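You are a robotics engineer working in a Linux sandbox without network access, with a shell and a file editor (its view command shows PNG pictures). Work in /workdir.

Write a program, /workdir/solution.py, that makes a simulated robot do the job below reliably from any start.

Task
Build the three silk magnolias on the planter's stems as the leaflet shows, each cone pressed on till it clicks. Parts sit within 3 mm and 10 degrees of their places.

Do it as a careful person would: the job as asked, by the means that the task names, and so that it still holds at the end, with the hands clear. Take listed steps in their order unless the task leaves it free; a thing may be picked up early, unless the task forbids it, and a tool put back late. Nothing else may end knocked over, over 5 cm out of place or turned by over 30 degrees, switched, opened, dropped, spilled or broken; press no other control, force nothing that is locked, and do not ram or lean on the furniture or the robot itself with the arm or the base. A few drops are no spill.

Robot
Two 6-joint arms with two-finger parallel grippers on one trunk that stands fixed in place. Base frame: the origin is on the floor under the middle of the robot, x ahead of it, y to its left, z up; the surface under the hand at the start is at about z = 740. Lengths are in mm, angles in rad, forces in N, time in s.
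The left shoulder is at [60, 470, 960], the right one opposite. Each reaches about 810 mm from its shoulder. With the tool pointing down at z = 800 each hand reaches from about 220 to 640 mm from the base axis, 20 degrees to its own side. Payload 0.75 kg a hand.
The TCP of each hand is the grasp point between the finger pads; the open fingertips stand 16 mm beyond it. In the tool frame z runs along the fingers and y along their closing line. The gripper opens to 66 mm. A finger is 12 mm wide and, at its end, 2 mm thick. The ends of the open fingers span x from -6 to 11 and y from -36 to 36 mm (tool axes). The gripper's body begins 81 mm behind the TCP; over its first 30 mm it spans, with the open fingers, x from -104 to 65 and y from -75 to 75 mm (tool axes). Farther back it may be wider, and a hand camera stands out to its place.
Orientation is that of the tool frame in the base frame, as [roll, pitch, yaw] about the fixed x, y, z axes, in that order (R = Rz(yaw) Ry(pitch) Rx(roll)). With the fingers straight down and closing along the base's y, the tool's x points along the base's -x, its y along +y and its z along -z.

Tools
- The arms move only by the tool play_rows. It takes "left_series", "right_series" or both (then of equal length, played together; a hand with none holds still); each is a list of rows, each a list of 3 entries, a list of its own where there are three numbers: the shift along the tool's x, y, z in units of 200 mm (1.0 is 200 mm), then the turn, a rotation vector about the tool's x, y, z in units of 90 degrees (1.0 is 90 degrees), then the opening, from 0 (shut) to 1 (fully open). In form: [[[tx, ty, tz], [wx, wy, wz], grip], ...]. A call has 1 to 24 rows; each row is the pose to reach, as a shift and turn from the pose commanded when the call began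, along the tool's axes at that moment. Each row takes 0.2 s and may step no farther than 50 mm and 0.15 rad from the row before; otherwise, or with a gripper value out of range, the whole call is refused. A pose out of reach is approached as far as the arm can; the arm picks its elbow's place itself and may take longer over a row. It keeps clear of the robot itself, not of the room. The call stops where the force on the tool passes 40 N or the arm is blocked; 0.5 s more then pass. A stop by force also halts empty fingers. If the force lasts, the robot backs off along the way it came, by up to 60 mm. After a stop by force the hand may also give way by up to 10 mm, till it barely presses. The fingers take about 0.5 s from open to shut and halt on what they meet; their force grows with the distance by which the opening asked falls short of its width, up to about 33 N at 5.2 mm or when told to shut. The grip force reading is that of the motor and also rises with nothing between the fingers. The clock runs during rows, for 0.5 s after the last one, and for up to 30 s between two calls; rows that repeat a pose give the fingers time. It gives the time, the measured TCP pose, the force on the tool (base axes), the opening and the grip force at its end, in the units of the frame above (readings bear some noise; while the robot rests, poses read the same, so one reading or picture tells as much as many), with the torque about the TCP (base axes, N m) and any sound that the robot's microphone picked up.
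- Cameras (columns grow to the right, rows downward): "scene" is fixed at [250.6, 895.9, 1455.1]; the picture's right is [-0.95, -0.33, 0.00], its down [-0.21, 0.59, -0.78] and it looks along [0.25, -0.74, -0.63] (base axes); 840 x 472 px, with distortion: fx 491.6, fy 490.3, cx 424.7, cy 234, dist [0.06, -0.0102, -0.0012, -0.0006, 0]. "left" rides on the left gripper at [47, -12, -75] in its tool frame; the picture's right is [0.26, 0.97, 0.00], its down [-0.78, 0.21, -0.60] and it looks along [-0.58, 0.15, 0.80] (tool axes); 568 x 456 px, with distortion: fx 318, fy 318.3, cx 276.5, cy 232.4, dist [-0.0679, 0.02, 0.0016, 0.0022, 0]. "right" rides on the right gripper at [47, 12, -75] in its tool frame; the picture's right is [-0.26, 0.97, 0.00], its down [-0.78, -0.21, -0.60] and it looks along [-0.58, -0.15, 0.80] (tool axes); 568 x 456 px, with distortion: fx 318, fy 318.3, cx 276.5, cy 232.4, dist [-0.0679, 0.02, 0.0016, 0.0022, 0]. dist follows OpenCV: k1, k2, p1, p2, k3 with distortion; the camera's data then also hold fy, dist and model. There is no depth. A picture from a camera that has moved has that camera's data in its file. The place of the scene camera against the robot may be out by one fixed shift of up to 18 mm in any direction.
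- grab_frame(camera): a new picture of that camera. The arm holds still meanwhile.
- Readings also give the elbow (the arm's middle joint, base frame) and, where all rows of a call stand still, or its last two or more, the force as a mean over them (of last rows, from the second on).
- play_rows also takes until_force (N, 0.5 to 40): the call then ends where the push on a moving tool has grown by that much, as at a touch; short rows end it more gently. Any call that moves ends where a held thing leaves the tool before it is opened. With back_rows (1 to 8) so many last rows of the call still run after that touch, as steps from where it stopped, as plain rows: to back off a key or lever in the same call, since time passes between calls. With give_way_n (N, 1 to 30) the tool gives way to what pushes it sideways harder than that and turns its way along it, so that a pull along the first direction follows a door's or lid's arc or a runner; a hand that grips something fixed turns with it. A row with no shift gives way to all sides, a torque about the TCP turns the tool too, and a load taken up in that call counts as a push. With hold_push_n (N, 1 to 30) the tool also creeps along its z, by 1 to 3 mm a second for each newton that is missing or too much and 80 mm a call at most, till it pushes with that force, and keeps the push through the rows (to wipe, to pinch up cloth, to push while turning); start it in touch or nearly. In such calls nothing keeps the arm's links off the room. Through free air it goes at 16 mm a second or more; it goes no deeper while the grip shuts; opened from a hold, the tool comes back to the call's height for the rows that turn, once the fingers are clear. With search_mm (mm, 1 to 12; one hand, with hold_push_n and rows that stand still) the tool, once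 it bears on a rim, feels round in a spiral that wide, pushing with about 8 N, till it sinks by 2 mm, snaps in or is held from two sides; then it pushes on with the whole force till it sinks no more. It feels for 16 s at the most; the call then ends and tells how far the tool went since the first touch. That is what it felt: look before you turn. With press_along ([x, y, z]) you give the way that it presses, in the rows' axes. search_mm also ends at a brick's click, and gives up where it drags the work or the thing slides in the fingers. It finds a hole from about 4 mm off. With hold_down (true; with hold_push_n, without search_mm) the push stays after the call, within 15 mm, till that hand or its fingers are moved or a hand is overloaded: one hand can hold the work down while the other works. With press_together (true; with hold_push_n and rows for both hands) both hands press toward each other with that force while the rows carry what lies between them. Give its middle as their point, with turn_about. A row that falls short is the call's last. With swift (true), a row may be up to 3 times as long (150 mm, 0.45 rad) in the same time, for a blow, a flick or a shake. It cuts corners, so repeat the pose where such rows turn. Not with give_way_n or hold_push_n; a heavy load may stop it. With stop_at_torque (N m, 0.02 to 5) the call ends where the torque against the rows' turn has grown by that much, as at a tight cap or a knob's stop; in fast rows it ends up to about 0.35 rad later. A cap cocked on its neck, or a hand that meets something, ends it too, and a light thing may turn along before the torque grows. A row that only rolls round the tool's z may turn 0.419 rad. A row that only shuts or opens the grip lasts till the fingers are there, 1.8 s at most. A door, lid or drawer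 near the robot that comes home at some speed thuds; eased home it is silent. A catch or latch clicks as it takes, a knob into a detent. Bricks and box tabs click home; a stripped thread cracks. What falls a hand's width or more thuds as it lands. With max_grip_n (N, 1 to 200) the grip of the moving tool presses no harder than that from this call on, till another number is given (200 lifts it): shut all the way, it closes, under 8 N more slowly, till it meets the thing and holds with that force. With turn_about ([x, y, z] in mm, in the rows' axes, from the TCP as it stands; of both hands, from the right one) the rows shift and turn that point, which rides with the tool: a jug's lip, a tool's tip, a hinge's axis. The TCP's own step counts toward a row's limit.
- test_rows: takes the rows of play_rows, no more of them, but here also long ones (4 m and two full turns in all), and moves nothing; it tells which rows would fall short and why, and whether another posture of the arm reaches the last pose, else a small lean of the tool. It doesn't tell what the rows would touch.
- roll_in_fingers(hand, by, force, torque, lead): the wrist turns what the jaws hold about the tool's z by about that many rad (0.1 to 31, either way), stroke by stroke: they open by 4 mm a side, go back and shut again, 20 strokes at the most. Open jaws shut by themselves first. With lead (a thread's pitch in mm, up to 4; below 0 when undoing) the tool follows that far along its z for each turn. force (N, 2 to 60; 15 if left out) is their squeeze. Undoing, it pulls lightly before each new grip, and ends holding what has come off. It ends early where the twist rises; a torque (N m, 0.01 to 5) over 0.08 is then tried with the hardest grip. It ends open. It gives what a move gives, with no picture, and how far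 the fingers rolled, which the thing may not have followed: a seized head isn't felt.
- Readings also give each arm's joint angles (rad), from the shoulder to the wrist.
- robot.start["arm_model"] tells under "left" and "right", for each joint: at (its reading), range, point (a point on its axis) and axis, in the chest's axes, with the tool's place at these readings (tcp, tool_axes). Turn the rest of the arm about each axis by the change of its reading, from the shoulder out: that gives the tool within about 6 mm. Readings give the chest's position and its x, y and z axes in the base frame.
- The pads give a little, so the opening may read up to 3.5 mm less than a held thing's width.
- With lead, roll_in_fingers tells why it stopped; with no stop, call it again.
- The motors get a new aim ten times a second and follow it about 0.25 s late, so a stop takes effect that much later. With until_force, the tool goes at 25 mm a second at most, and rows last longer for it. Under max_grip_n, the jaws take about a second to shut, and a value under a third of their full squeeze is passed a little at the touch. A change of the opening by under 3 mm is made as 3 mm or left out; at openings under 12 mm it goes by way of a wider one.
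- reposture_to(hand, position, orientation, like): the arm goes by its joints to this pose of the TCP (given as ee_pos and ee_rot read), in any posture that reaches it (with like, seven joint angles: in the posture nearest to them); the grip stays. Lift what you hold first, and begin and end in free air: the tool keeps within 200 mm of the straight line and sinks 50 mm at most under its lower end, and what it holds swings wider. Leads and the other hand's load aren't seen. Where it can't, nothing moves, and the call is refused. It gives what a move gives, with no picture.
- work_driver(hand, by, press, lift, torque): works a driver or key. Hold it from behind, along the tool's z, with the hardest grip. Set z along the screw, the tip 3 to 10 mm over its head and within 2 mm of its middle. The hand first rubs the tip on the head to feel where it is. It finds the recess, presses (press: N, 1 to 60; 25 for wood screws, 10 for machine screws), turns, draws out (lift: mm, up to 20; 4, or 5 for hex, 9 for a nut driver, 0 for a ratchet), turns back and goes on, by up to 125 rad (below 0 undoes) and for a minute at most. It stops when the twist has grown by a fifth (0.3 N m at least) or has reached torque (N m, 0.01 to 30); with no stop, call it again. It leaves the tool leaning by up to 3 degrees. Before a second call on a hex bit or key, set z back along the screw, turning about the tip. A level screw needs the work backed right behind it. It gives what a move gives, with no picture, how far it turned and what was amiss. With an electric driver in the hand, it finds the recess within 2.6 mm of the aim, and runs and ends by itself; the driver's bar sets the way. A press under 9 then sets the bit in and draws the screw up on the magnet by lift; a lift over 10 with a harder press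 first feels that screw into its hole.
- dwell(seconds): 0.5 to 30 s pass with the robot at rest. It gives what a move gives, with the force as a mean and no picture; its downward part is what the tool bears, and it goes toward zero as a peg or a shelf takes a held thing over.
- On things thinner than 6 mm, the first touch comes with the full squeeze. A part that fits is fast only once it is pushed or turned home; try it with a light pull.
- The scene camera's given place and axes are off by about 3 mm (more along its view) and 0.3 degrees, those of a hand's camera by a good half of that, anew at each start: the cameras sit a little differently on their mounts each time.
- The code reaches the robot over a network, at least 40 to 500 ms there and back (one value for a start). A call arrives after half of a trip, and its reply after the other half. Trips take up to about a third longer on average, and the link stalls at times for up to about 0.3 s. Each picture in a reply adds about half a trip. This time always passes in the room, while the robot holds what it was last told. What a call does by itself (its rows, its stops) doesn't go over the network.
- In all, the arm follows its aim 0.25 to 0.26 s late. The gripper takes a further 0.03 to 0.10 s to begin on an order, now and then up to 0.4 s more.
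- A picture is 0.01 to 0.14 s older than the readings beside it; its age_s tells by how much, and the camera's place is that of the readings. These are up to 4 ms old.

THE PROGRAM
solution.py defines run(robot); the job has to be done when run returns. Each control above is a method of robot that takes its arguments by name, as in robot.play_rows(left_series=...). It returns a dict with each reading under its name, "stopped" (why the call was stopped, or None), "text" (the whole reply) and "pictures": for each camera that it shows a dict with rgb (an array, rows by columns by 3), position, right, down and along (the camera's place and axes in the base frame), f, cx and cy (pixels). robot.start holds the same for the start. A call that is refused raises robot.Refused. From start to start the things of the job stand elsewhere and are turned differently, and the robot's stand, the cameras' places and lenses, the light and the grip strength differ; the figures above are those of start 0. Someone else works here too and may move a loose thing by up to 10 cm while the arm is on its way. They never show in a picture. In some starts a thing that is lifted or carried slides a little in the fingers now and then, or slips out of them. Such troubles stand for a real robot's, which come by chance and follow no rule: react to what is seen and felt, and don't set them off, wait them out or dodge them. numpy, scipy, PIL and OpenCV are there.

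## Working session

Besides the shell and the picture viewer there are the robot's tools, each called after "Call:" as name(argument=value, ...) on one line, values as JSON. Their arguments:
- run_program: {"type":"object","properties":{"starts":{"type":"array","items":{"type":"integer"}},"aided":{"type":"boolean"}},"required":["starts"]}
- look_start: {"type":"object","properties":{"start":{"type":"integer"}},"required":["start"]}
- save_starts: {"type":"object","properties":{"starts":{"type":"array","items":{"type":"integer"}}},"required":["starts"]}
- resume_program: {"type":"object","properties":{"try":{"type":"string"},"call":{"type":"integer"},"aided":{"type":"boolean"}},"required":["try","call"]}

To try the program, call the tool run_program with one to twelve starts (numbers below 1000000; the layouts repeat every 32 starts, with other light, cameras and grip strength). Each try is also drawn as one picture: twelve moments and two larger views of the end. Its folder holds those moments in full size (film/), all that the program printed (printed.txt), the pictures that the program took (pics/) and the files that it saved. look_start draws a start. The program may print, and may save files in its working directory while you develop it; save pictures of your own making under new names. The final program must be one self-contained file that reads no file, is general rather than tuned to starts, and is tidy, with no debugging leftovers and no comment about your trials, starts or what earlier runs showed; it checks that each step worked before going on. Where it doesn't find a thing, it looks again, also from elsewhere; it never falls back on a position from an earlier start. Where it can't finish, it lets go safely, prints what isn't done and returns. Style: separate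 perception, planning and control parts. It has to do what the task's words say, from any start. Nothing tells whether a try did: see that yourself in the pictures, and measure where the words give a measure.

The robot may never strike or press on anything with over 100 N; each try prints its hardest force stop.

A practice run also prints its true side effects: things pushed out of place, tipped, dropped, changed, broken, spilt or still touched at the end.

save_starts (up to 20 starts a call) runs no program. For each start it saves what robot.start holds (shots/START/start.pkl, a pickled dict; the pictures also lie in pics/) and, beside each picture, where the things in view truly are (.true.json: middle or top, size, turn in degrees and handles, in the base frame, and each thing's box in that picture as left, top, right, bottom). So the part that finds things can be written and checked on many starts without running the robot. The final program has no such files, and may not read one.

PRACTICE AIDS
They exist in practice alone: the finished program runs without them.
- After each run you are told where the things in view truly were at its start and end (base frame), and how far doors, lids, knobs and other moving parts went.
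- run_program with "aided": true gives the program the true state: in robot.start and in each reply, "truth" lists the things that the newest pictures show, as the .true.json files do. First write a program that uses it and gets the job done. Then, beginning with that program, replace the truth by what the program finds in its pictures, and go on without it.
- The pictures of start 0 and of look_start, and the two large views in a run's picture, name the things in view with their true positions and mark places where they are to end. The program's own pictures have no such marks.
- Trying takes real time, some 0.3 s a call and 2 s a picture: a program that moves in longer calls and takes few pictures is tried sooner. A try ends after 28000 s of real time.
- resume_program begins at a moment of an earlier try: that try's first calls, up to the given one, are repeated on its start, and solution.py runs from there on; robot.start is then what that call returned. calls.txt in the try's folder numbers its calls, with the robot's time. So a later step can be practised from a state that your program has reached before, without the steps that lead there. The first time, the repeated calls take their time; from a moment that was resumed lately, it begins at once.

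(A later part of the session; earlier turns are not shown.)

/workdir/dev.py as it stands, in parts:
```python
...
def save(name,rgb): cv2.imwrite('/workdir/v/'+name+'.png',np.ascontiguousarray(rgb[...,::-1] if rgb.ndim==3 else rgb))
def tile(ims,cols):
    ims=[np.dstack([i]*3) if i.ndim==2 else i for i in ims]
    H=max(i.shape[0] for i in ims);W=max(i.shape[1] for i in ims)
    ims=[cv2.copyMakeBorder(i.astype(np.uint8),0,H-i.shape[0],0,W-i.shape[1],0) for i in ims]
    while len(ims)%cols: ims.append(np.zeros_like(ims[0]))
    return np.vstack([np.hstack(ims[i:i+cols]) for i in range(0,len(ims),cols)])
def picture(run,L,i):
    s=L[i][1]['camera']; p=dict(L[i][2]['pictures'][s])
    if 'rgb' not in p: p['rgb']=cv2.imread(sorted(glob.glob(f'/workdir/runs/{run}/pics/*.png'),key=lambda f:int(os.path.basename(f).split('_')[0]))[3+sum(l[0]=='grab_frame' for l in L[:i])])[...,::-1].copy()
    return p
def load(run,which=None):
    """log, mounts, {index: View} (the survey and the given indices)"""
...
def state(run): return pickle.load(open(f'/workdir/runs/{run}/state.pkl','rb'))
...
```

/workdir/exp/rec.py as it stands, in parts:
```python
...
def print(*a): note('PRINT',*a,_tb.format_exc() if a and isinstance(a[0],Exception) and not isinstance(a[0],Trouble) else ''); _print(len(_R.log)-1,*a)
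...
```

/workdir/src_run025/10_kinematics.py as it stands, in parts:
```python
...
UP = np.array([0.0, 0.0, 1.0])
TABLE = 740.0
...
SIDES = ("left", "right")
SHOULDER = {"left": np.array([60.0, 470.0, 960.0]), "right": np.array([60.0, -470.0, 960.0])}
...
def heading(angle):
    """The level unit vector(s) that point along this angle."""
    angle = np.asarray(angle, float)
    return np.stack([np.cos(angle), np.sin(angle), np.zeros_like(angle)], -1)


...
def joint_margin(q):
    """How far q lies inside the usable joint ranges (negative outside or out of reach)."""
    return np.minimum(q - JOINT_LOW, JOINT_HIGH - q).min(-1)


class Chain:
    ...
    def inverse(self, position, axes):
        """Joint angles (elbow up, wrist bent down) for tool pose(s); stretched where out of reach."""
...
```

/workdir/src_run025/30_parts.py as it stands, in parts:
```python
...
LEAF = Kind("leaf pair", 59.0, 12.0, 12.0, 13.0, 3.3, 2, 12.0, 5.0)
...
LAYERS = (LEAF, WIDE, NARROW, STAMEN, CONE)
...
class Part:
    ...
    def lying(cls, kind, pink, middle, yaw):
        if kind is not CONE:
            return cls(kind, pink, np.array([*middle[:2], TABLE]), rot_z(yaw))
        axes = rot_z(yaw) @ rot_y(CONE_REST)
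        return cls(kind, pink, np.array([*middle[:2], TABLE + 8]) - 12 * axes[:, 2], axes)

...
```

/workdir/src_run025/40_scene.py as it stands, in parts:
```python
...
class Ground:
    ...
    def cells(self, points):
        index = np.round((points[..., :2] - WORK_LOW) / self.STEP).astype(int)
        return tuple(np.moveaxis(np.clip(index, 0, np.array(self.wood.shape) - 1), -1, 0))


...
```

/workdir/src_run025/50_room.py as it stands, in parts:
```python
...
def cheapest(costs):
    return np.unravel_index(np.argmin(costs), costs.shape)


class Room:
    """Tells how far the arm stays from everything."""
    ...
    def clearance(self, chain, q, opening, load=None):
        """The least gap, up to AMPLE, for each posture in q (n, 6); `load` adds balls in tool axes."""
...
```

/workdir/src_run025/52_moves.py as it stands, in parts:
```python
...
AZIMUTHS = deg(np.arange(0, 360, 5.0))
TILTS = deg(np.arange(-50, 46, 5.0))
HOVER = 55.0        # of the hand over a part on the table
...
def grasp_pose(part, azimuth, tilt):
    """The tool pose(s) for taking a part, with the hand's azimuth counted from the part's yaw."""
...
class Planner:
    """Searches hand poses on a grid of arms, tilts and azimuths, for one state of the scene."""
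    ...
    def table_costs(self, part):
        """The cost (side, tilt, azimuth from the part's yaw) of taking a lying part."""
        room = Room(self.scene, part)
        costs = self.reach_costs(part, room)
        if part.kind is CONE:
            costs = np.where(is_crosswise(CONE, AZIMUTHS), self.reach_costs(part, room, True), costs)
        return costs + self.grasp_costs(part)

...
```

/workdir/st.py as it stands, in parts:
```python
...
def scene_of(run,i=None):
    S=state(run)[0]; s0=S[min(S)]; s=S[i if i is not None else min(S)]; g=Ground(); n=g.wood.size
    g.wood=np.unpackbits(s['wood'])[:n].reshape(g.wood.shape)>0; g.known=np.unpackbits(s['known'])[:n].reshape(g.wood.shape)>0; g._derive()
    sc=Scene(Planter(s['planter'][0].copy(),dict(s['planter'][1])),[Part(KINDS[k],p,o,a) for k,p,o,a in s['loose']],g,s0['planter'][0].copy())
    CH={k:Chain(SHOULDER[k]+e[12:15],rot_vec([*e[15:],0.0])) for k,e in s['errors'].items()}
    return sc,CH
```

```bash
cd /workdir; cat src/54_strategy.py; sed -n 1,200p src/40_scene.py
```

```text
# =============================================================================
# Planning: what to do next
# =============================================================================

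@dataclass(eq=False)
class Shift:
    """One arm lifts an end of the planter a little by its pin, and draws it along; the other end trails."""
    planter: Planter
    stem: int
    way: np.ndarray
    side: str = None
    axes: np.ndarray = None     # the hand's as it takes the pin
    stroke: np.ndarray = None   # how far the joints turn as it draws

    HOVER = 35.0
    OPENING = 20.0
    STRETCHED = 1.1             # the elbow's angle below which its friction may stop the move

    @property
    def grip_point(self):
        return self.planter.tip(self.stem) - UP * (11.0 if self.planter.layers[self.stem] < 3 else 6.5)

    @cached_property
    def poses(self):
        """Those that the planter passes through."""
        half, poses = Planter.BOX[0], []
        outward = self.stem * self.planter.axes[:, 0]
        heel = self.planter.foot - half * outward
        for share in (0.25, 0.5, 0.75, 1.0):
            pin = self.planter.foot + Planter.STEM_SPACING * self.stem * self.planter.axes[:, 0] + share * self.way
            turned = unit(pin - heel)
            middle = pin - Planter.STEM_SPACING * turned
            heel = middle - half * turned
            poses.append(np.r_[middle[:2], self.planter.pose[2] + wrap(bearing(turned) - bearing(outward))])
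        return poses

    @property
    def outcome(self):
        return Planter(self.poses[-1], self.planter.layers)


class Strategy:
    """Follows the leaflet layer by layer, and first clears up whatever would hinder that."""

    def __init__(self, scene, chains):
        self.scene, self.planner = scene, Planner(scene, chains)
        self.alone = self.planner.supposing(loose=[])       # as if a part had no neighbours

    def next_step(self, may_shift):
        """The next Move or Shift, or None if nothing more can be done."""
        return ((may_shift and self.rearrangement(6.0)) or self.rescue() or self.assembly()
                or (may_shift and self.rearrangement(2.5)) or None)

    def wanted_parts(self):
        sorts = {part.sort for stem in STEMS for part in self.scene.planter.wanted(stem)}
        return [part for part in self.scene.loose if part.sort in sorts]

    def assembly(self):
        """The next move for the lowest layer that can go on."""
        planter, planner = self.scene.planter, self.planner
        for layer, kind in enumerate(LAYERS):
            stems = [stem for stem in STEMS if planter.layers[stem] == layer]
            pairs = [(part, stem) for stem in stems for part in self.scene.loose
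                     if part.sort == planter.place(stem, kind).sort]
            costs = {pair: min(move.cost, 12) if (move := planner.direct(*pair)) else 12 for pair in pairs}

            def outlook(pair):
                """The cost of the whole layer if it begins with this pair."""
                parts, rest = list({p for p, _ in pairs} - {pair[0]}), [s for s in stems if s != pair[1]]
                return costs[pair] + min(sum(costs.get(other, 30) for other in zip(order, rest))
                                         for order in permutations(parts + [None] * len(rest), len(rest)))

            pairs.sort(key=lambda pair: outlook(pair) + 0.1 * costs[pair])
            for group in ([pair for pair in pairs if pair[1]], [pair for pair in pairs if not pair[1]]):
                for part, stem in group:
                    if move := planner.move_for(part, stem):
                        return move
                for part, stem in group:
                    if move := planner.make_room(part, lambda other: other.move_for(part, stem)):
                        return move
        return None

    def rescue(self):
        """The move that takes a part from where the growing flowers would shut it in, or None."""
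        for part in self.wanted_parts():
            now = self.alone.table_costs(part).min()
            if part.relays == 0 and self.alone.when_due(part.kind).table_costs(part).min() > now + 2.5:
                move = self.planner.relay(part) or self.planner.make_room(part, lambda other: other.relay(part))
                if move:
                    return move
        return None

    @staticmethod
    def hindrances(planner, parts):
        """What it costs to take each of the parts, and to serve each stem."""
        for part in parts:
            yield planner.table_costs(part).min()
        for stem, kind in product(STEMS, (CONE, LEAF, NARROW, STAMEN)):
            if planner.scene.planter.layers[stem] <= LAYERS.index(kind):
                yield 4 * planner.when_due(kind).stem_costs(kind, stem).min()

    def rearrangement(self, limit):
        """If a part or a stem costs more than the limit: a shift of the planter, or a move that clears its way."""
        parts = self.wanted_parts()
        costs = list(self.hindrances(self.alone, parts))
        if max(costs, default=0) < limit:
            return None
        stuck = [part for part, cost in zip(parts, costs) if cost >= limit]
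        for shift, swept, blockers in self.remedies(stuck, min(max(costs) - limit / 3, 14.0)):
            if not blockers:
                return shift
            for part in blockers:
                def clear(planner):
                    return planner.relay(part, shunned=[np.add(block, [0, 0, 0, 0, 0, 15, 0]) for block in swept])
                if move := clear(self.planner) or self.planner.make_room(part, clear):
                    return move
        return None

    def walks(self):
        """Series of shifts: one end of the planter is drawn any way, and then the other may be swung after it."""
        planter = self.scene.planter
        ends = [stem for stem in (-1, 1) if planter.layers[stem] <= LAYERS.index(STAMEN)]
        for stem, length, angle in product(ends, (28, 42, 58, 76, 96, 118), deg(np.arange(-150, 151, 30))):
            first = Shift(planter, stem, length * stem * heading(planter.pose[2] + angle))
            yield [first]
            for swing in (-105, -80, -55, -30, 30, 55, 80, 105) if -stem in ends else ():
                yield [first, Shift(first.outcome, -stem, swing * first.outcome.axes[:, 1])]

    def open_walks(self, stuck):
        """The walks that stay on the bare table: (effort, shifts, swept blocks, parts in their way)."""
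        scene = self.scene
        outline = level_grid((-150, -50), (151, 51), 10.0, 0.0).reshape(-1, 3)
        rims = np.array([part.middle + circle(16) * [part.kind.radius, 16 if part.kind is LEAF else part.kind.radius, 0]
                         @ rot_z(part.yaw).T for part in scene.loose]).reshape(-1, 16, 3)
        for shifts in self.walks():
            poses = [pose for shift in shifts for pose in shift.poses[1::2]]
            change = poses[-1] - scene.home
            under = np.array([[*pose[:2], 0] + outline @ rot_z(pose[2]).T for pose in poses])
            if abs(change[2]) < deg(26) and scene.ground.level[scene.ground.cells(under)].all():
                swept = [box_block(pose) for pose in poses]
                blockers = [part for part, gap in zip(scene.loose, nearest_block(rims, swept).min(1)) if gap < 8]
                if not set(blockers) & set(stuck):
                    effort = (np.linalg.norm(change[:2]) / 40) ** 2 + abs(change[2]) / deg(15) + 2 * len(blockers)
                    effort += sum(1 + np.linalg.norm(shift.way) / 100 for shift in shifts)
                    effort += 2.5 * (np.linalg.norm(change[:2]) > 45)
                    yield effort, shifts, swept, blockers

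    def choose_grip(self, shift):
        """Settles the arm, the hand's axes and the joints' stroke for a shift, and returns their cost.

        Where the elbow is nearly stretched, friction reads as a great force if it turns against the
        shoulder; the hand then draws by swinging down, while the pin swivels between the fingers."""
        azimuths, tilts = np.meshgrid(AZIMUTHS[::2], deg(np.arange(0, 71, 10)))
        axes, ends = hand_axes(azimuths, tilts), []
        for planter, way in ((shift.planter, 0.0), (shift.outcome, shift.way)):
            room = Room(replace(self.scene, planter=planter), without_stem=shift.stem)
            positions = shift.grip_point + way - axes @ PAD
            ends.append((self.planner.pose_costs(room, Shift.OPENING, positions, axes, (0.0, Shift.HOVER)),
                         np.array([self.planner.chains[side].inverse(positions, axes) for side in SIDES])))
        (first_costs, first), (last_costs, last) = ends
        options = []
        for swing in range(3):
            stroke = last[:, :len(tilts) - swing] - first[:, swing:]
            elbow = first[:, swing:, :, 2] + np.minimum(stroke[..., 2], 0)
            rising = (stroke[..., 1] < 0) & (stroke[..., 2] < -0.005)
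            costs = (first_costs[:, swing:] + last_costs[:, :len(tilts) - swing] + 0.8 * swing
                     + ((tilts[swing:] - deg(25)) / deg(35)) ** 2
                     + np.minimum(np.exp((1.25 - elbow) / 0.1), 8.0 - 3 * elbow))
            costs[(abs(stroke).max(-1) > 1.0) | (~rising & (elbow < Shift.STRETCHED))] = np.inf
            best = cheapest(costs)
            options.append((costs[best], SIDES[best[0]], axes[swing:][best[1:]], stroke[best]))
        cost, shift.side, shift.axes, shift.stroke = min(options, key=lambda option: option[0])
        return cost

    def remedies(self, stuck, limit):
        """The best few walks that free the stuck parts, and after which nothing costs as much as the limit:
        (first shift, swept blocks, parts in their way)."""
        found, grip_cost, parts = [], cache(self.choose_grip), self.wanted_parts()
        for effort, shifts, swept, blockers in sorted(self.open_walks(stuck), key=lambda walk: walk[0]):
            if len(found) >= 3 and effort + 5 > found[0][0]:
                break
            if np.isinf(grip_cost(shifts[0])):
                continue
            near = [part for part in parts if part not in blockers + stuck
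                    and nearest_block(part.middle, swept[-1:]) < 130]
            costs = [0.0]
            for cost in self.hindrances(self.alone.supposing(planter=shifts[-1].outcome), stuck + near):
                costs.append(cost)
                if cost >= limit:
                    break
            else:
                total = effort + 1.5 * max(costs) + 0.7 * sum(map(grip_cost, shifts))
                if np.isfinite(total):
                    found.append((total, shifts[0], swept, blockers))
                    found.sort(key=lambda remedy: remedy[0])
        return [remedy[1:] for remedy in found[:4]]


# =============================================================================
# Perception: the whole scene
# =============================================================================

class Ground:
    """Where the table is bare, and how high whatever else there is may stand."""

    STEP = 5.0
    CLUTTER = 25.0      # the height granted to unknown things
    SLOPE = 2.5         # of the leaflet, which leans back from its lower edge

    def __init__(self):
        self.grid = level_grid(WORK_LOW, WORK_HIGH, self.STEP, TABLE)
        self.wood = np.zeros(self.grid.shape[:2], bool)
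        self.known = self.wood.copy()
        self.unseen = np.ones(self.wood.shape)      # how much a place wants another look
        self._derive()

    def add_view(self, view, planter):
        tints, eye = view.tints(self.grid), view.camera.origin
        self.wood |= ndimage.binary_opening(is_wood(tints) & (unit(eye - self.grid)[..., 2] > 0.45), np.ones((4, 4)))
        self.unseen[np.isfinite(tints[0]) & good_sight(eye, self.grid) & planter.shows(eye, self.grid)] *= 0.35
        self._derive()

    def doubt(self, place, radius, weight):
        """Asks for another look round a place."""
        near = np.linalg.norm((self.grid - place)[..., :2], axis=-1) < radius
        self.unseen[near] = np.maximum(self.unseen[near], weight)

    def wanted_points(self):
        """Points all over the table, and how much each wants another look."""
        on_table = (ndimage.distance_transform_edt(~self.wood) * self.STEP < 55) & (self.height < TABLE + 100)
        weights = cv2.blur(self.unseen * np.where(on_table, 1.0, 0.02), (5, 5))
        return self.grid[2::5, 2::5].reshape(-1, 3), weights[2::5, 2::5].ravel()

    def add_blocks(self, blocks):
        """Notes that the table is hidden by known things only round these blocks."""
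        self.known |= nearest_block(self.grid, blocks) < 15
        self._derive()

    def _derive(self):
        foreign = ndimage.binary_opening(np.pad(~(self.wood | self.known), 3, "edge"), np.ones((3, 3)))
        foreign = foreign[3:-3, 3:-3]
        enclosed = ndimage.binary_fill_holes(ndimage.binary_closing(self.wood, np.ones((3, 3))))
        self.level = ~foreign & (enclosed | self.known)
        flanked = (self.wood.cumsum(1) > 0) & (self.wood[:, ::-1].cumsum(1)[:, ::-1] > 0)
        behind = foreign & (flanked | ~self.wood.any(1, keepdims=True)) & (self.grid[..., 0] > 640)
        behind[-1] = True
        labels, _ = ndimage.label(ndimage.binary_opening(np.pad(behind, 6, "edge"), np.ones((7, 7)))[6:-6, 6:-6])
        leaflet = np.isin(labels, labels[-1][labels[-1] > 0])
        rise = self.SLOPE * self.STEP * np.cumsum(leaflet, axis=0)
        self.height = TABLE + ndimage.maximum_filter(np.maximum(self.CLUTTER * foreign, rise), 3)

    def cells(self, points):
        index = np.round((points[..., :2] - WORK_LOW) / self.STEP).astype(int)
        return tuple(np.moveaxis(np.clip(index, 0, np.array(self.wood.shape) - 1), -1, 0))


def block_distance(x, y, block):
    """Level distances to an upright block with round corners, which is given as
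    (x, y, yaw, half length, half width, corner radius, top)."""
    at_x, at_y, yaw, length, width, radius, _ = map(float, block)
    dx, dy, c, s = x - at_x, y - at_y, float(np.cos(yaw)), float(np.sin(yaw))
    along, across = np.maximum(abs(dx * c + dy * s) - length, 0), np.maximum(abs(dy * c - dx * s) - width, 0)
    return np.sqrt(along ** 2 + across ** 2) - radius


def nearest_block(points, blocks):
    """Level distances from points to the nearest of some blocks."""
    x, y = (points[..., k].astype(np.float32) for k in range(2))
    return np.min([block_distance(x, y, block) for block in blocks], axis=0)


def part_block(part):
    radius = {LEAF: 16.5, CONE: 8.0}.get(part.kind, part.kind.radius)
    top = part.middle[2] + 12 if part.kind is CONE else part.origin[2] + part.kind.height
    return (*part.middle[:2], part.yaw, part.kind.radius - radius, 0.0, radius, top)


def box_block(pose):
    return (*pose, *Planter.BOX[:2], 0.0, TABLE + Planter.BOX[2])


def planter_blocks(planter, without_stem=None):
    """The box, the stems and, with a margin as a touch would spin them, the parts on the stems."""
    blocks = [box_block(planter.pose)]
    for stem in STEMS:
        if stem:
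            bend = planter.collar(stem) - 22 * stem * planter.axes[:, 0]
            blocks.append((*bend[:2], planter.pose[2], 22.0, 0.0, 4.0, TABLE + 95))
        if stem != without_stem:
            blocks.append((*planter.tip(stem)[:2], 0.0, 0.0, 0.0, 8.0, planter.tip(stem)[2]))
            blocks.extend(np.add(part_block(part), [0, 0, 0, 0, 0, 6, 4]) for part in planter.parts(stem))
    return blocks


@dataclass
class Scene:
    """Where everything is, as far as the pictures have shown."""
    planter: Planter = None
    loose: list = field(default_factory=list)       # the parts that lie about
    ground: Ground = field(default_factory=Ground)
    home: np.ndarray = None                         # the planter's pose at the start

    def blocks(self, without_part=None, without_stem=None):
        return ([part_block(part) for part in self.loose if part is not without_part]
                + (planter_blocks(self.planter, without_stem) if self.planter else []))

    def missing(self):
        """How many parts of each sort are still wanted and not known to lie anywhere."""
        return (Counter(part.sort for stem in STEMS for part in self.planter.wanted(stem))
                - Counter(part.sort for part in self.loose))

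    def forget(self, part):
        self.loose.remove(part)
        self.ground.doubt(part.middle, 130, 10.0)

    def forget_gone(self, view, but=None):
        """Forgets the parts at whose places a picture shows the bare table."""
        for part in list(self.loose):
            if part is not but and good_sight(view.camera.origin, part.middle) and is_gone(view, part):
                self.forget(part)

    def note_parts(self, seen):
        """Brings the list of loose parts up to date with the parts that have just been seen."""
        def distance(a, b):
            return np.linalg.norm(a.middle - b.middle)

        for part in seen:
            twins = [old for old in self.loose if distance(old, part) < 12]
            stale = [old for old in self.loose if old.sort == part.sort and distance(old, part) < 130
                     and all(distance(old, other) >= 12 for other in seen)]
            if twins:
                if twins[0].sort == part.sort:
                    twins[0].origin, twins[0].axes = part.origin, part.axes
            elif self.missing()[part.sort]:
                self.loose.append(part)
            elif stale:
                self.loose[self.loose.index(min(stale, key=lambda old: distance(old, part)))] = part
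        self.ground.add_blocks(self.blocks())
```

```bash
cd /workdir; export OMP_NUM_THREADS=1 OPENBLAS_NUM_THREADS=1; cat st.py; cat src/50_room.py | sed -n 1,110p; cat > t79.py <<'E'
from st import *
sc,ch=scene_of('031_start79',158)
leaf=[p for p in sc.loose if p.kind is LEAF][0]; print(leaf.middle,np.degrees(leaf.yaw))
P=Planner(sc,ch)
print('cost',P.table_costs(leaf).min())
positions,axes=grasp_pose(leaf,*np.meshgrid(AZIMUTHS,TILTS))
for s in SIDES:
    q=np.array([ch[s].inverse(positions+UP*r,axes) for r in (0,HOVER)]); m=joint_margin(q)
    print(s,'margin',np.nanmax(m.min(0)),np.nanmax(m[0]),(m.min(0)>0).sum())
    if (m.min(0)>0).any():
        u=m.min(0)>0; g=[Room(sc,leaf).clearance(ch[s],l[u],21.) for l in q]; print(np.max(np.min(g,0)))
        k=np.argsort(-np.min(g,0))[:5]; print(np.degrees(np.meshgrid(AZIMUTHS,TILTS)[1][u][k]),np.degrees(np.meshgrid(AZIMUTHS,TILTS)[0][u][k]+leaf.yaw),q[0][u][k])
h=sc.ground.height-TABLE
im=np.dstack([np.clip(h*2,0,255),sc.ground.wood*120,sc.ground.level*120]).astype(np.uint8)
im[sc.ground.cells(leaf.middle)]=255
L,M,V=load('031_start79',[154,157])
save('a',tile([cv2.resize(im[::-1,::-1],None,fx=3,fy=3,interpolation=0),V[154].picture['rgb'],V[157].picture['rgb']],3))
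E
python3 t79.py
```

```text
exec(open('dev.py').read())
import warnings; warnings.simplefilter('ignore')
def scene_of(run,i=None):
    S=state(run)[0]; s0=S[min(S)]; s=S[i if i is not None else min(S)]; g=Ground(); n=g.wood.size
    g.wood=np.unpackbits(s['wood'])[:n].reshape(g.wood.shape)>0; g.known=np.unpackbits(s['known'])[:n].reshape(g.wood.shape)>0; g._derive()
    sc=Scene(Planter(s['planter'][0].copy(),dict(s['planter'][1])),[Part(KINDS[k],p,o,a) for k,p,o,a in s['loose']],g,s0['planter'][0].copy())
    CH={k:Chain(SHOULDER[k]+e[12:15],rot_vec([*e[15:],0.0])) for k,e in s['errors'].items()}
    return sc,CH


# =============================================================================
# Planning: room for the arm
# =============================================================================

# Balls that cover the hand, as (x, y, z, radius) in tool axes; a finger's y counts from its inner face.
FINGER_BALLS = np.array([[-3.5, 1, 14, 3.5], [3.5, 1, 14, 3.5], [-2, 4, 4, 6], [4, 4, 4, 6], [0, 7, -10, 9],
                         [7, 7, -10, 9], [-3, 10, -20, 10], [-1, 14, -32, 14], [14, 12, -28, 14],
                         [1, 20, -52, 20], [22, 18, -50, 20], [10, 22, -70, 24]])
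BODY_BALLS = np.array([[50, 14, -84, 29], [0, 52, -102, 30], [0, 20, -102, 30], [-45, 5, -105, 28],
                       [-82, 3, -102, 27], [-98, 15, -87, 12], [-98, 15, -117, 12], [-75, 15, -87, 12],
                       [0, 8, -145, 45], [0, 3, -200, 44]])
FOREARM_RADIUS = 38.0
# The robot's own deck and the feet of its arms, as blocks.
ROBOT_BLOCKS = [(0, 0, 0, 205, 700, 0, 826), (60, 470, 0, 0, 0, 100, 1010), (60, -470, 0, 0, 0, 100, 1010)]


def cheapest(costs):
    return np.unravel_index(np.argmin(costs), costs.shape)


class Room:
    """Tells how far the arm stays from everything."""

    AMPLE = 30.0

    def __init__(self, scene, without_part=None, without_stem=None):
        self.blocks = np.array(scene.blocks(without_part, without_stem) + ROBOT_BLOCKS)
        self.ground = scene.ground

    def clearance(self, chain, q, opening, load=None):
        """The least gap, up to AMPLE, for each posture in q (n, 6); `load` adds balls in tool axes."""
        half = np.concatenate([FINGER_BALLS + [0, opening / 2, 0, 0], BODY_BALLS])
        balls = np.concatenate([half, half * [1, -1, 1, 1]] + ([] if load is None else [load]))
        elbow, wrist, position, axes = chain.links(q)
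        forearm = wrist[:, None] + (elbow - wrist)[:, None] * np.linspace(0.15, 0.75, 5)[:, None]
        centres = np.concatenate([position[:, None] + balls[:, :3] @ np.swapaxes(axes, 1, 2), forearm], 1)
        radii = np.r_[balls[:, 3], [FOREARM_RADIUS] * 5]
        bottoms = centres[..., 2] - radii
        fingertips = np.r_[balls[:, 2] > 0, [False] * 5]
        gaps = bottoms - self.ground.height[self.ground.cells(centres)] + 20 * fingertips
        gaps = np.minimum(gaps, self.AMPLE).ravel()

        order = np.argsort(bottoms.ravel())
        x, y, z = (centres[..., k].ravel()[order].astype(np.float32) for k in range(3))
        bottoms, radii = bottoms.ravel()[order], radii[order % len(radii)]
        for block in self.blocks.tolist():
            low = np.searchsorted(bottoms, block[6] + self.AMPLE)
            span = sum(block[3:6]) + radii.max() + self.AMPLE
            near = np.flatnonzero((abs(x[:low] - block[0]) < span) & (abs(y[:low] - block[1]) < span))
            if len(near):
                beside = np.maximum(block_distance(x[near], y[near], block), 0)
                distances = np.sqrt(beside ** 2 + np.maximum(z[near] - block[6], 0) ** 2) - radii[near]
                gaps[order[near]] = np.minimum(gaps[order[near]], distances)
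        return gaps.reshape(len(q), -1).min(1)


# The grades of a leg of a route: the gap it keeps, how fast the gap must grow from a tighter end, its cost.
LEG_GRADES = ((22.0, 0.1, 0.0), (10.0, 0.1, 1.0), (3.0, 0.05, 3.0), (0.0, 0.0, 7.0))


def find_route(chain, room, start, goal, opening, load=None):
    """Postures that lead from start to goal, straight in joint space, well clear of everything; or None."""
    def detours(q):
        position, axes = chain.forward(q)
        back = unit((chain.shoulder - position) * [1, 1, 0])
        options = np.array([chain.inverse(position + back * retreat + UP * max(height - position[2], 0), axes)
                            for retreat in (0, 60, 160) for height in (0, 900, 1010, 1050)])
        return np.unique(options[joint_margin(options) > -0.03], axis=0)

    def travel(a, b):
        return abs((b - a) * [600, 600, 400, 150, 200, 120]).max(-1)

    def tightness(a, b, middle_leg=False):
        gaps = room.clearance(chain, np.linspace(a, b, int(travel(a, b) / 14) + 2), opening, load)
        run = np.linspace(0, travel(a, b), len(gaps))
        for wanted, growth, cost in LEG_GRADES:
            needed = np.minimum(gaps[0] + growth * run - 2, wanted)
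            if (gaps >= (np.minimum(needed, gaps[-1] + growth * run[::-1] - 2) if middle_leg else needed)).all():
                return cost
        return np.inf

    outs, ins = ([(via, tightness(end, via) + travel(end, via) / 1000) for via in [end, *detours(end)]]
                 for end in (start, goal))
    options = [(first + last + travel(a, b) / 1000, a, b) for (a, first), (b, last) in product(outs, ins)]
    least, route = np.inf, None
    for cost, a, b in sorted(options, key=lambda option: option[0]):
        if cost < least and (total := cost + 1.5 * tightness(a, b, True)) < least:
            least, route = total, [start, a, b, goal]
    return route and ([q for last, q in zip(route, route[1:]) if travel(last, q) > 1] or [goal])


def find_sidestep(chain, room, start, opening, load):
    """The least level shift that brings a load out from under the flowers, so that it can be lifted past them."""
    position, axes = chain.forward(start)
    lengths = np.arange(0.0, 71.0, 10.0)
    shifts = circle(16)[:, None] * lengths[:, None]
    q = chain.inverse(position + shifts, axes)
    loaded, empty = (room.clearance(chain, q.reshape(-1, 6), opening, balls).reshape(q.shape[:2])
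                     for balls in (load, None))
    open_way = ((loaded > loaded[0, 0] - 1) & (empty > min(empty[0, 0], 8) - 1)
                & (joint_margin(q) > min(joint_margin(start), 0) - 0.02))
    costs = lengths / 10 - np.minimum(loaded, 6.0)
    return shifts[cheapest(np.where(np.logical_and.accumulate(open_way, axis=1), costs, np.inf))]
[ 729.58 -135.48  746.  ] 11.000000000000028
cost inf
left margin -0.2240471630117863 -0.2240471630117863 0
right margin -0.09262058759779701 -0.09262058759779701 0
```

View /workdir/v/a.png

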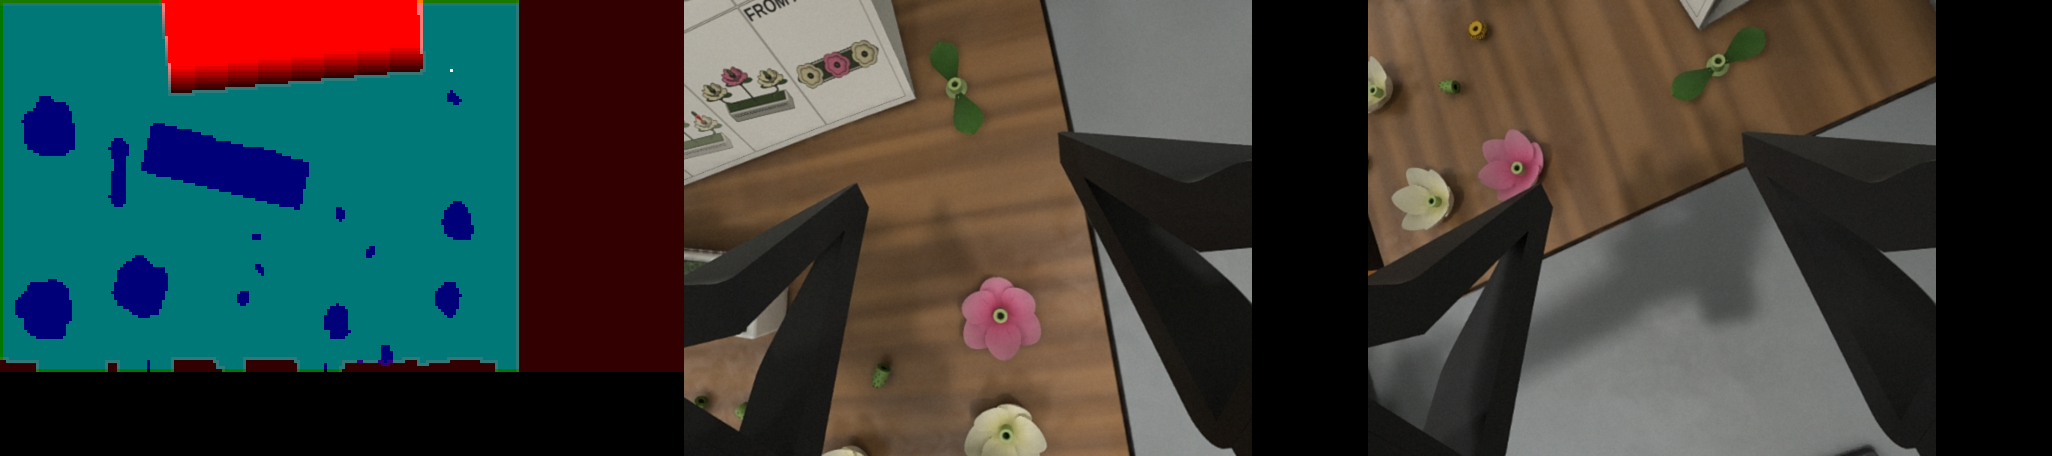

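```bash
cd /workdir; export OMP_NUM_THREADS=1 OPENBLAS_NUM_THREADS=1; sed -n 1,400p src/10_kinematics.py | sed -n '/^SIDES/,$p' | head -150; grep -n "def hand_axes" -A8 src/*.py | head -12; cat > t_reach.py <<'E'
from st import *
sc,ch=scene_of('031_start79',158); sc.loose=[]; sc.ground.height[:]=TABLE
P=Planner(sc,ch)
for k in LAYERS:
    out=[]
    for d in range(680,780,5):
        p=Part.lying(k,False,np.array(SHOULDER['right'])[:2]+d*heading(0.3)[:2],0.3+np.pi)
        c=P.table_costs(p)
        if np.isfinite(c.min()): i=cheapest(c); out.append((d,round(c.min(),1),round(np.degrees(TILTS[i[1]]))))
    print(k.name,out[::2],out[-1])
E
python3 t_reach.py | sed 's/np.float64//g'
```

```text
SIDES = ("left", "right")
SHOULDER = {"left": np.array([60.0, 470.0, 960.0]), "right": np.array([60.0, -470.0, 960.0])}
UPPER_ARM = np.array([59.55, 0.0, 300.0])
FOREARM = 300.0
HAND = 199.7
# The joint ranges that plans may use: inside the stops, and off the stretched elbow and wrist.
JOINT_LOW = np.array([-2.0, -1.6, 0.42, -2.7, 0.22, -2.95])
JOINT_HIGH = np.array([2.0, 1.2, 2.75, 2.7, 2.08, 2.95])
# The ranges that no command may leave.
STOP_LOW = np.array([-3.03, -1.8, 0.28, -3.03, 0.05, -3.03])
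STOP_HIGH = np.array([3.03, 1.215, 3.08, 3.03, 2.18, 3.03])
deg = np.radians


def unit(v):
    return v / np.linalg.norm(v, axis=-1, keepdims=True)


def wrap(angle, period=2 * np.pi):
    return (angle + period / 2) % period - period / 2


def heading(angle):
    """The level unit vector(s) that point along this angle."""
    angle = np.asarray(angle, float)
    return np.stack([np.cos(angle), np.sin(angle), np.zeros_like(angle)], -1)


def bearing(v):
    return np.arctan2(v[..., 1], v[..., 0])


def rot_z(angle):
    c, s = np.cos(angle), np.sin(angle)
    out = np.zeros(np.shape(angle) + (3, 3))
    out[..., 0, 0], out[..., 0, 1], out[..., 1, 0], out[..., 1, 1], out[..., 2, 2] = c, -s, s, c, 1
    return out


def rot_y(angle):
    c, s = np.cos(angle), np.sin(angle)
    out = np.zeros(np.shape(angle) + (3, 3))
    out[..., 0, 0], out[..., 0, 2], out[..., 2, 0], out[..., 2, 2], out[..., 1, 1] = c, s, -s, c, 1
    return out


def rot_vec(v):
    return Rotation.from_rotvec(v).as_matrix()


def log_rot(matrix):
    return Rotation.from_matrix(matrix).as_rotvec()


def turn(matrix, v):
    """Applies rotation(s) to vector(s)."""
    return np.einsum("...ij,...j->...i", matrix, v)


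def hand_axes(azimuth, tilt):
    """Tool axes with a level closing line, the camera on the `azimuth` side and the fingers
    swung from straight down toward that side by `tilt` (so the camera is on top if tilt > 0)."""
    return rot_z(azimuth) @ rot_y(-np.asarray(tilt, float)) @ np.diag([1.0, -1.0, -1.0])


def joint_margin(q):
    """How far q lies inside the usable joint ranges (negative outside or out of reach)."""
    return np.minimum(q - JOINT_LOW, JOINT_HIGH - q).min(-1)


class Chain:
    """The links of an arm whose shoulder has the given place and axes."""

    def __init__(self, shoulder, frame=np.eye(3)):
        self.shoulder, self.frame = shoulder, frame

    def links(self, q):
        """Elbow, wrist and tool position and the tool's axes for joint angles q (..., 6)."""
        q = np.asarray(q, float)
        axes = self.frame @ rot_z(q[..., 0]) @ rot_y(q[..., 1])
        elbow = self.shoulder + axes @ UPPER_ARM
        axes = axes @ rot_y(q[..., 2])
        wrist = elbow + FOREARM * axes[..., 2]
        axes = axes @ rot_z(q[..., 3]) @ rot_y(q[..., 4]) @ rot_z(q[..., 5])
        return elbow, wrist, wrist + HAND * axes[..., 2], axes

    def forward(self, q):
        return self.links(q)[2:]

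    def inverse(self, position, axes):
        """Joint angles (elbow up, wrist bent down) for tool pose(s); stretched where out of reach."""
        wrist = (position - HAND * axes[..., 2] - self.shoulder) @ self.frame
        upper = np.linalg.norm(UPPER_ARM)
        lean = np.arctan2(UPPER_ARM[0], UPPER_ARM[2])
        cosine = ((wrist ** 2).sum(-1) - upper ** 2 - FOREARM ** 2) / (2 * upper * FOREARM)
        bend = np.arccos(np.clip(cosine, -1, 1))
        waist = bearing(wrist)
        shoulder = (np.arctan2(np.hypot(wrist[..., 0], wrist[..., 1]), wrist[..., 2]) - lean
                    - np.arctan2(FOREARM * np.sin(bend), upper + FOREARM * np.cos(bend)))
        elbow = bend + lean
        rest = np.swapaxes(self.frame @ rot_z(waist) @ rot_y(shoulder + elbow), -1, -2) @ axes
        return np.stack([waist, shoulder, elbow, np.arctan2(rest[..., 1, 2], rest[..., 0, 2]),
                         np.arccos(np.clip(rest[..., 2, 2], -1, 1)),
                         np.arctan2(rest[..., 2, 1], -rest[..., 2, 0])], -1)

    def jacobian(self, q, point):
        """How a point that rides with the tool moves with each joint (3 x 6, mm per rad)."""
        elbow, wrist, _, axes = self.links(q)
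        waist = self.frame @ rot_z(q[0])
        forearm = waist @ rot_y(q[1] + q[2])
        pivots = np.array([self.shoulder, self.shoulder, elbow, wrist, wrist, wrist])
        hinges = np.array([waist[:, 2], waist[:, 1], waist[:, 1], forearm[:, 2],
                           (forearm @ rot_z(q[3]))[:, 1], axes[:, 2]])
        return np.cross(hinges, point - pivots).T

    def gravity_load(self, q):
        """The rough torque of the arm's own weight about each joint (N m)."""
        elbow, wrist, _, axes = self.links(q)
        masses = ((0.8, (self.shoulder + elbow) / 2, 2), (0.75, (elbow + wrist) / 2, 3),
                  (0.8, wrist + axes @ [-10.0, 0.0, 90.0], 6))
        load = np.zeros(6)
        for mass, centre, joints in masses:
            load[:joints] -= 9.81e-3 * mass * self.jacobian(q, centre)[2, :joints]
        return load
src/10_kinematics.py:69:def hand_axes(azimuth, tilt):
src/10_kinematics.py-70-    """Tool axes with a level closing line, the camera on the `azimuth` side and the fingers
src/10_kinematics.py-71-    swung from straight down toward that side by `tilt` (so the camera is on top if tilt > 0)."""
src/10_kinematics.py-72-    return rot_z(azimuth) @ rot_y(-np.asarray(tilt, float)) @ np.diag([1.0, -1.0, -1.0])
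src/10_kinematics.py-73-
src/10_kinematics.py-74-
src/10_kinematics.py-75-def joint_margin(q):
src/10_kinematics.py-76-    """How far q lies inside the usable joint ranges (negative outside or out of reach)."""
src/10_kinematics.py-77-    return np.minimum(q - JOINT_LOW, JOINT_HIGH - q).min(-1)
leaf pair [(680, (1.2), -35), (690, (1.4), -35), (700, (1.9), -40), (710, (2.5), -40), (720, (3.3), -45), (730, (5.7), -50)] (730, (5.7), -50)
wide petal ring [(680, (1.1), -35), (690, (1.4), -35), (700, (1.9), -40), (710, (2.5), -40), (720, (3.3), -45), (730, (5.5), -50)] (730, (5.5), -50)
narrow petal ring [(680, (1.1), -35), (690, (1.4), -35), (700, (2.0), -35), (710, (8.4), -40), (720, (9.2), -45), (730, (11.3), -50)] (730, (11.3), -50)
stamen ring [(680, (1.3), 35), (690, (1.6), 35), (700, (2.2), -40), (710, (2.7), -40), (720, (3.7), -45), (730, (6.8), -50)] (730, (6.8), -50)
cone [(680, (1.3), -35), (690, (1.6), -35), (700, (2.1), -40), (710, (2.7), -40), (720, (3.5), -45), (730, (6.4), -50)] (730, (6.4), -50)
```

```bash
cd /workdir; export OMP_NUM_THREADS=1 OPENBLAS_NUM_THREADS=1; cat > moved.py <<'E'
import re,glob,sys,os,pickle,numpy as np
np.set_printoptions(precision=0,suppress=True,linewidth=200)
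num=lambda s:[float(x) for x in re.findall(r'-?\d+\.?\d*',s)]
SH=np.array([[60,470],[60,-470]]); n=0
for r in sorted(glob.glob('runs/'+sys.argv[1])):
    if not os.path.exists(r+'/state.pkl') or not os.path.exists(r+'/notes.txt'): continue
    S=pickle.load(open(r+'/state.pkl','rb'))[0]; n+=1; k=0
    for l in open(r+'/notes.txt'):
        if ' MOVE ' in l: m=re.search(r'MOVE (.*?) \[(.*?)\]',l); i0=int(l.split()[0]); k+=1
        if "isn't where" in l:
            i=int(l.split()[0]); nx=[j for j in S if j>=i]
            if not nx or i0 not in S: print(r,'?'); continue
            old=[p[2][:2] for p in S[i0]['loose']]; xy=np.array(num(m[2]))
            new=[p for p in S[min(nx)]['loose'] if p[0] in m[1] and min(np.linalg.norm(p[2][:2]-o) for o in old)>9]
            for p in new: print(r[5:],'move',k,m[1],xy,p[2][:2],'by %.0f'%np.linalg.norm(p[2][:2]-xy),'reach %.0f -> %.0f'%(np.linalg.norm(SH-xy,axis=1).min(),np.linalg.norm(SH-p[2][:2],axis=1).min()))
            if not new: print(r[5:],'move',k,m[1],xy,'-')
print(n)
E
python3 moved.py '0[123]*'
```

```text
015_start21 move 24 cone [ 484. -156.] [ 475. -152.] by 10 reach 528 -> 523
015_start21 move 30 cone [ 381. -203.] [ 382. -203.] by 1 reach 418 -> 418
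015_start21 move 35 cone [ 531. -147.] -
015_start25 move 8 narrow petal ring [ 368. -208.] [ 422. -227.] by 57 reach 404 -> 436
015_start7 move 20 cone [ 466. -161.] -
017_start1 move 4 wide petal ring [334. 317.] [392. 315.] by 58 reach 314 -> 367
017_start1 move 23 cone [ 425. -249.] -
017_start11 move 10 wide petal ring [350.  66.] -
017_start13 move 2 cone [661. 195.] -
017_start13 move 7 leaf pair [ 534. -104.] [ 630. -118.] by 97 reach 599 -> 670
017_start26 move 5 leaf pair [ 489. -123.] [ 413. -143.] by 78 reach 552 -> 482
017_start6 move 24 cone [501. 380.] -
019_start11 move 11 narrow petal ring [369. -49.] [346.  27.] by 79 reach 522 -> 527
019_start14 move 7 leaf pair [498. 307.] [499. 296.] by 11 reach 467 -> 472
019_start21 move 5 leaf pair [644.  43.] [558.  71.] by 90 reach 723 -> 638
019_start23 move 2 leaf pair [ 732. -332.] [ 792. -378.] by 76 reach 686 -> 738
019_start3 move 5 pink wide petal ring [416. 164.] [365. 170.] by 52 reach 469 -> 427
020_start21 move 2 cone [405.  -2.] [363.  74.] by 87 reach 581 -> 498
021_start26 move 7 leaf pair [335.  82.] [393.  30.] by 78 reach 476 -> 552
021_start3 move 2 leaf pair [572. 156.] [667. 176.] by 97 reach 601 -> 674
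021_start3 move 24 cone [ 454. -198.] [ 414. -142.] by 69 reach 479 -> 483
021_start5 move 3 leaf pair [ 595. -229.] [ 625. -178.] by 59 reach 587 -> 636
022_start43 move 6 leaf pair [521. 234.] [454. 258.] by 71 reach 518 -> 447
022_start45 move 2 stamen ring [421. 211.] [388. 150.] by 69 reach 444 -> 458
022_start58 move 16 stamen ring [ 282. -118.] [324. -22.] by 105 reach 416 -> 520
022_start60 move 15 stamen ring [312.  41.] [387. -22.] by 98 reach 498 -> 554
023_start67 move 5 wide petal ring [458. 296.] [373. 331.] by 92 reach 434 -> 342
023_start68 move 12 pink narrow petal ring [410. -25.] [374. -63.] by 53 reach 566 -> 514
023_start70 move 5 leaf pair [629. 256.] [655. 315.] by 64 reach 608 -> 615
024_start73 move 10 narrow petal ring [ 342. -233.] [ 410. -278.] by 82 reach 368 -> 399
024_start76 move 12 narrow petal ring [394. -40.] [346.  -6.] by 58 reach 544 -> 545
024_start79 move 7 wide petal ring [338. 536.] [393. 523.] by 57 reach 286 -> 337
024_start80 move 4 leaf pair [623. -74.] [539. -54.] by 86 reach 688 -> 634
025_start82 move 2 leaf pair [590. 260.] [559. 325.] by 72 reach 570 -> 519
025_start83 move 10 narrow petal ring [ 351. -192.] [ 358. -135.] by 58 reach 402 -> 449
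025_start83 move 14 pink narrow petal ring [ 706. -158.] -
025_start85 move 3 leaf pair [604. 300.] [588. 228.] by 74 reach 570 -> 580
025_start89 move 4 cone [258.  44.] [264. -29.] by 73 reach 470 -> 486
025_start92 move 6 leaf pair [538. 306.] [588. 271.] by 61 reach 505 -> 564
031_start79 move 6 leaf pair [ 634. -140.] [ 730. -135.] by 96 reach 662 -> 748
031_start90 move 5 leaf pair [336.  83.] [405.  50.] by 76 reach 475 -> 543
84
```

```bash
cd /workdir && wc -l src/*
```

```text
    17 src/00_head.py
   133 src/10_kinematics.py
   306 src/20_camera.py
   424 src/30_parts.py
   131 src/32_planter.py
    54 src/35_calibrate.py
   142 src/40_scene.py
   105 src/50_room.py
   271 src/52_moves.py
   198 src/54_strategy.py
    52 src/56_lookouts.py
   263 src/60_arm.py
   402 src/62_hand.py
   200 src/70_job.py
  2698 total
```

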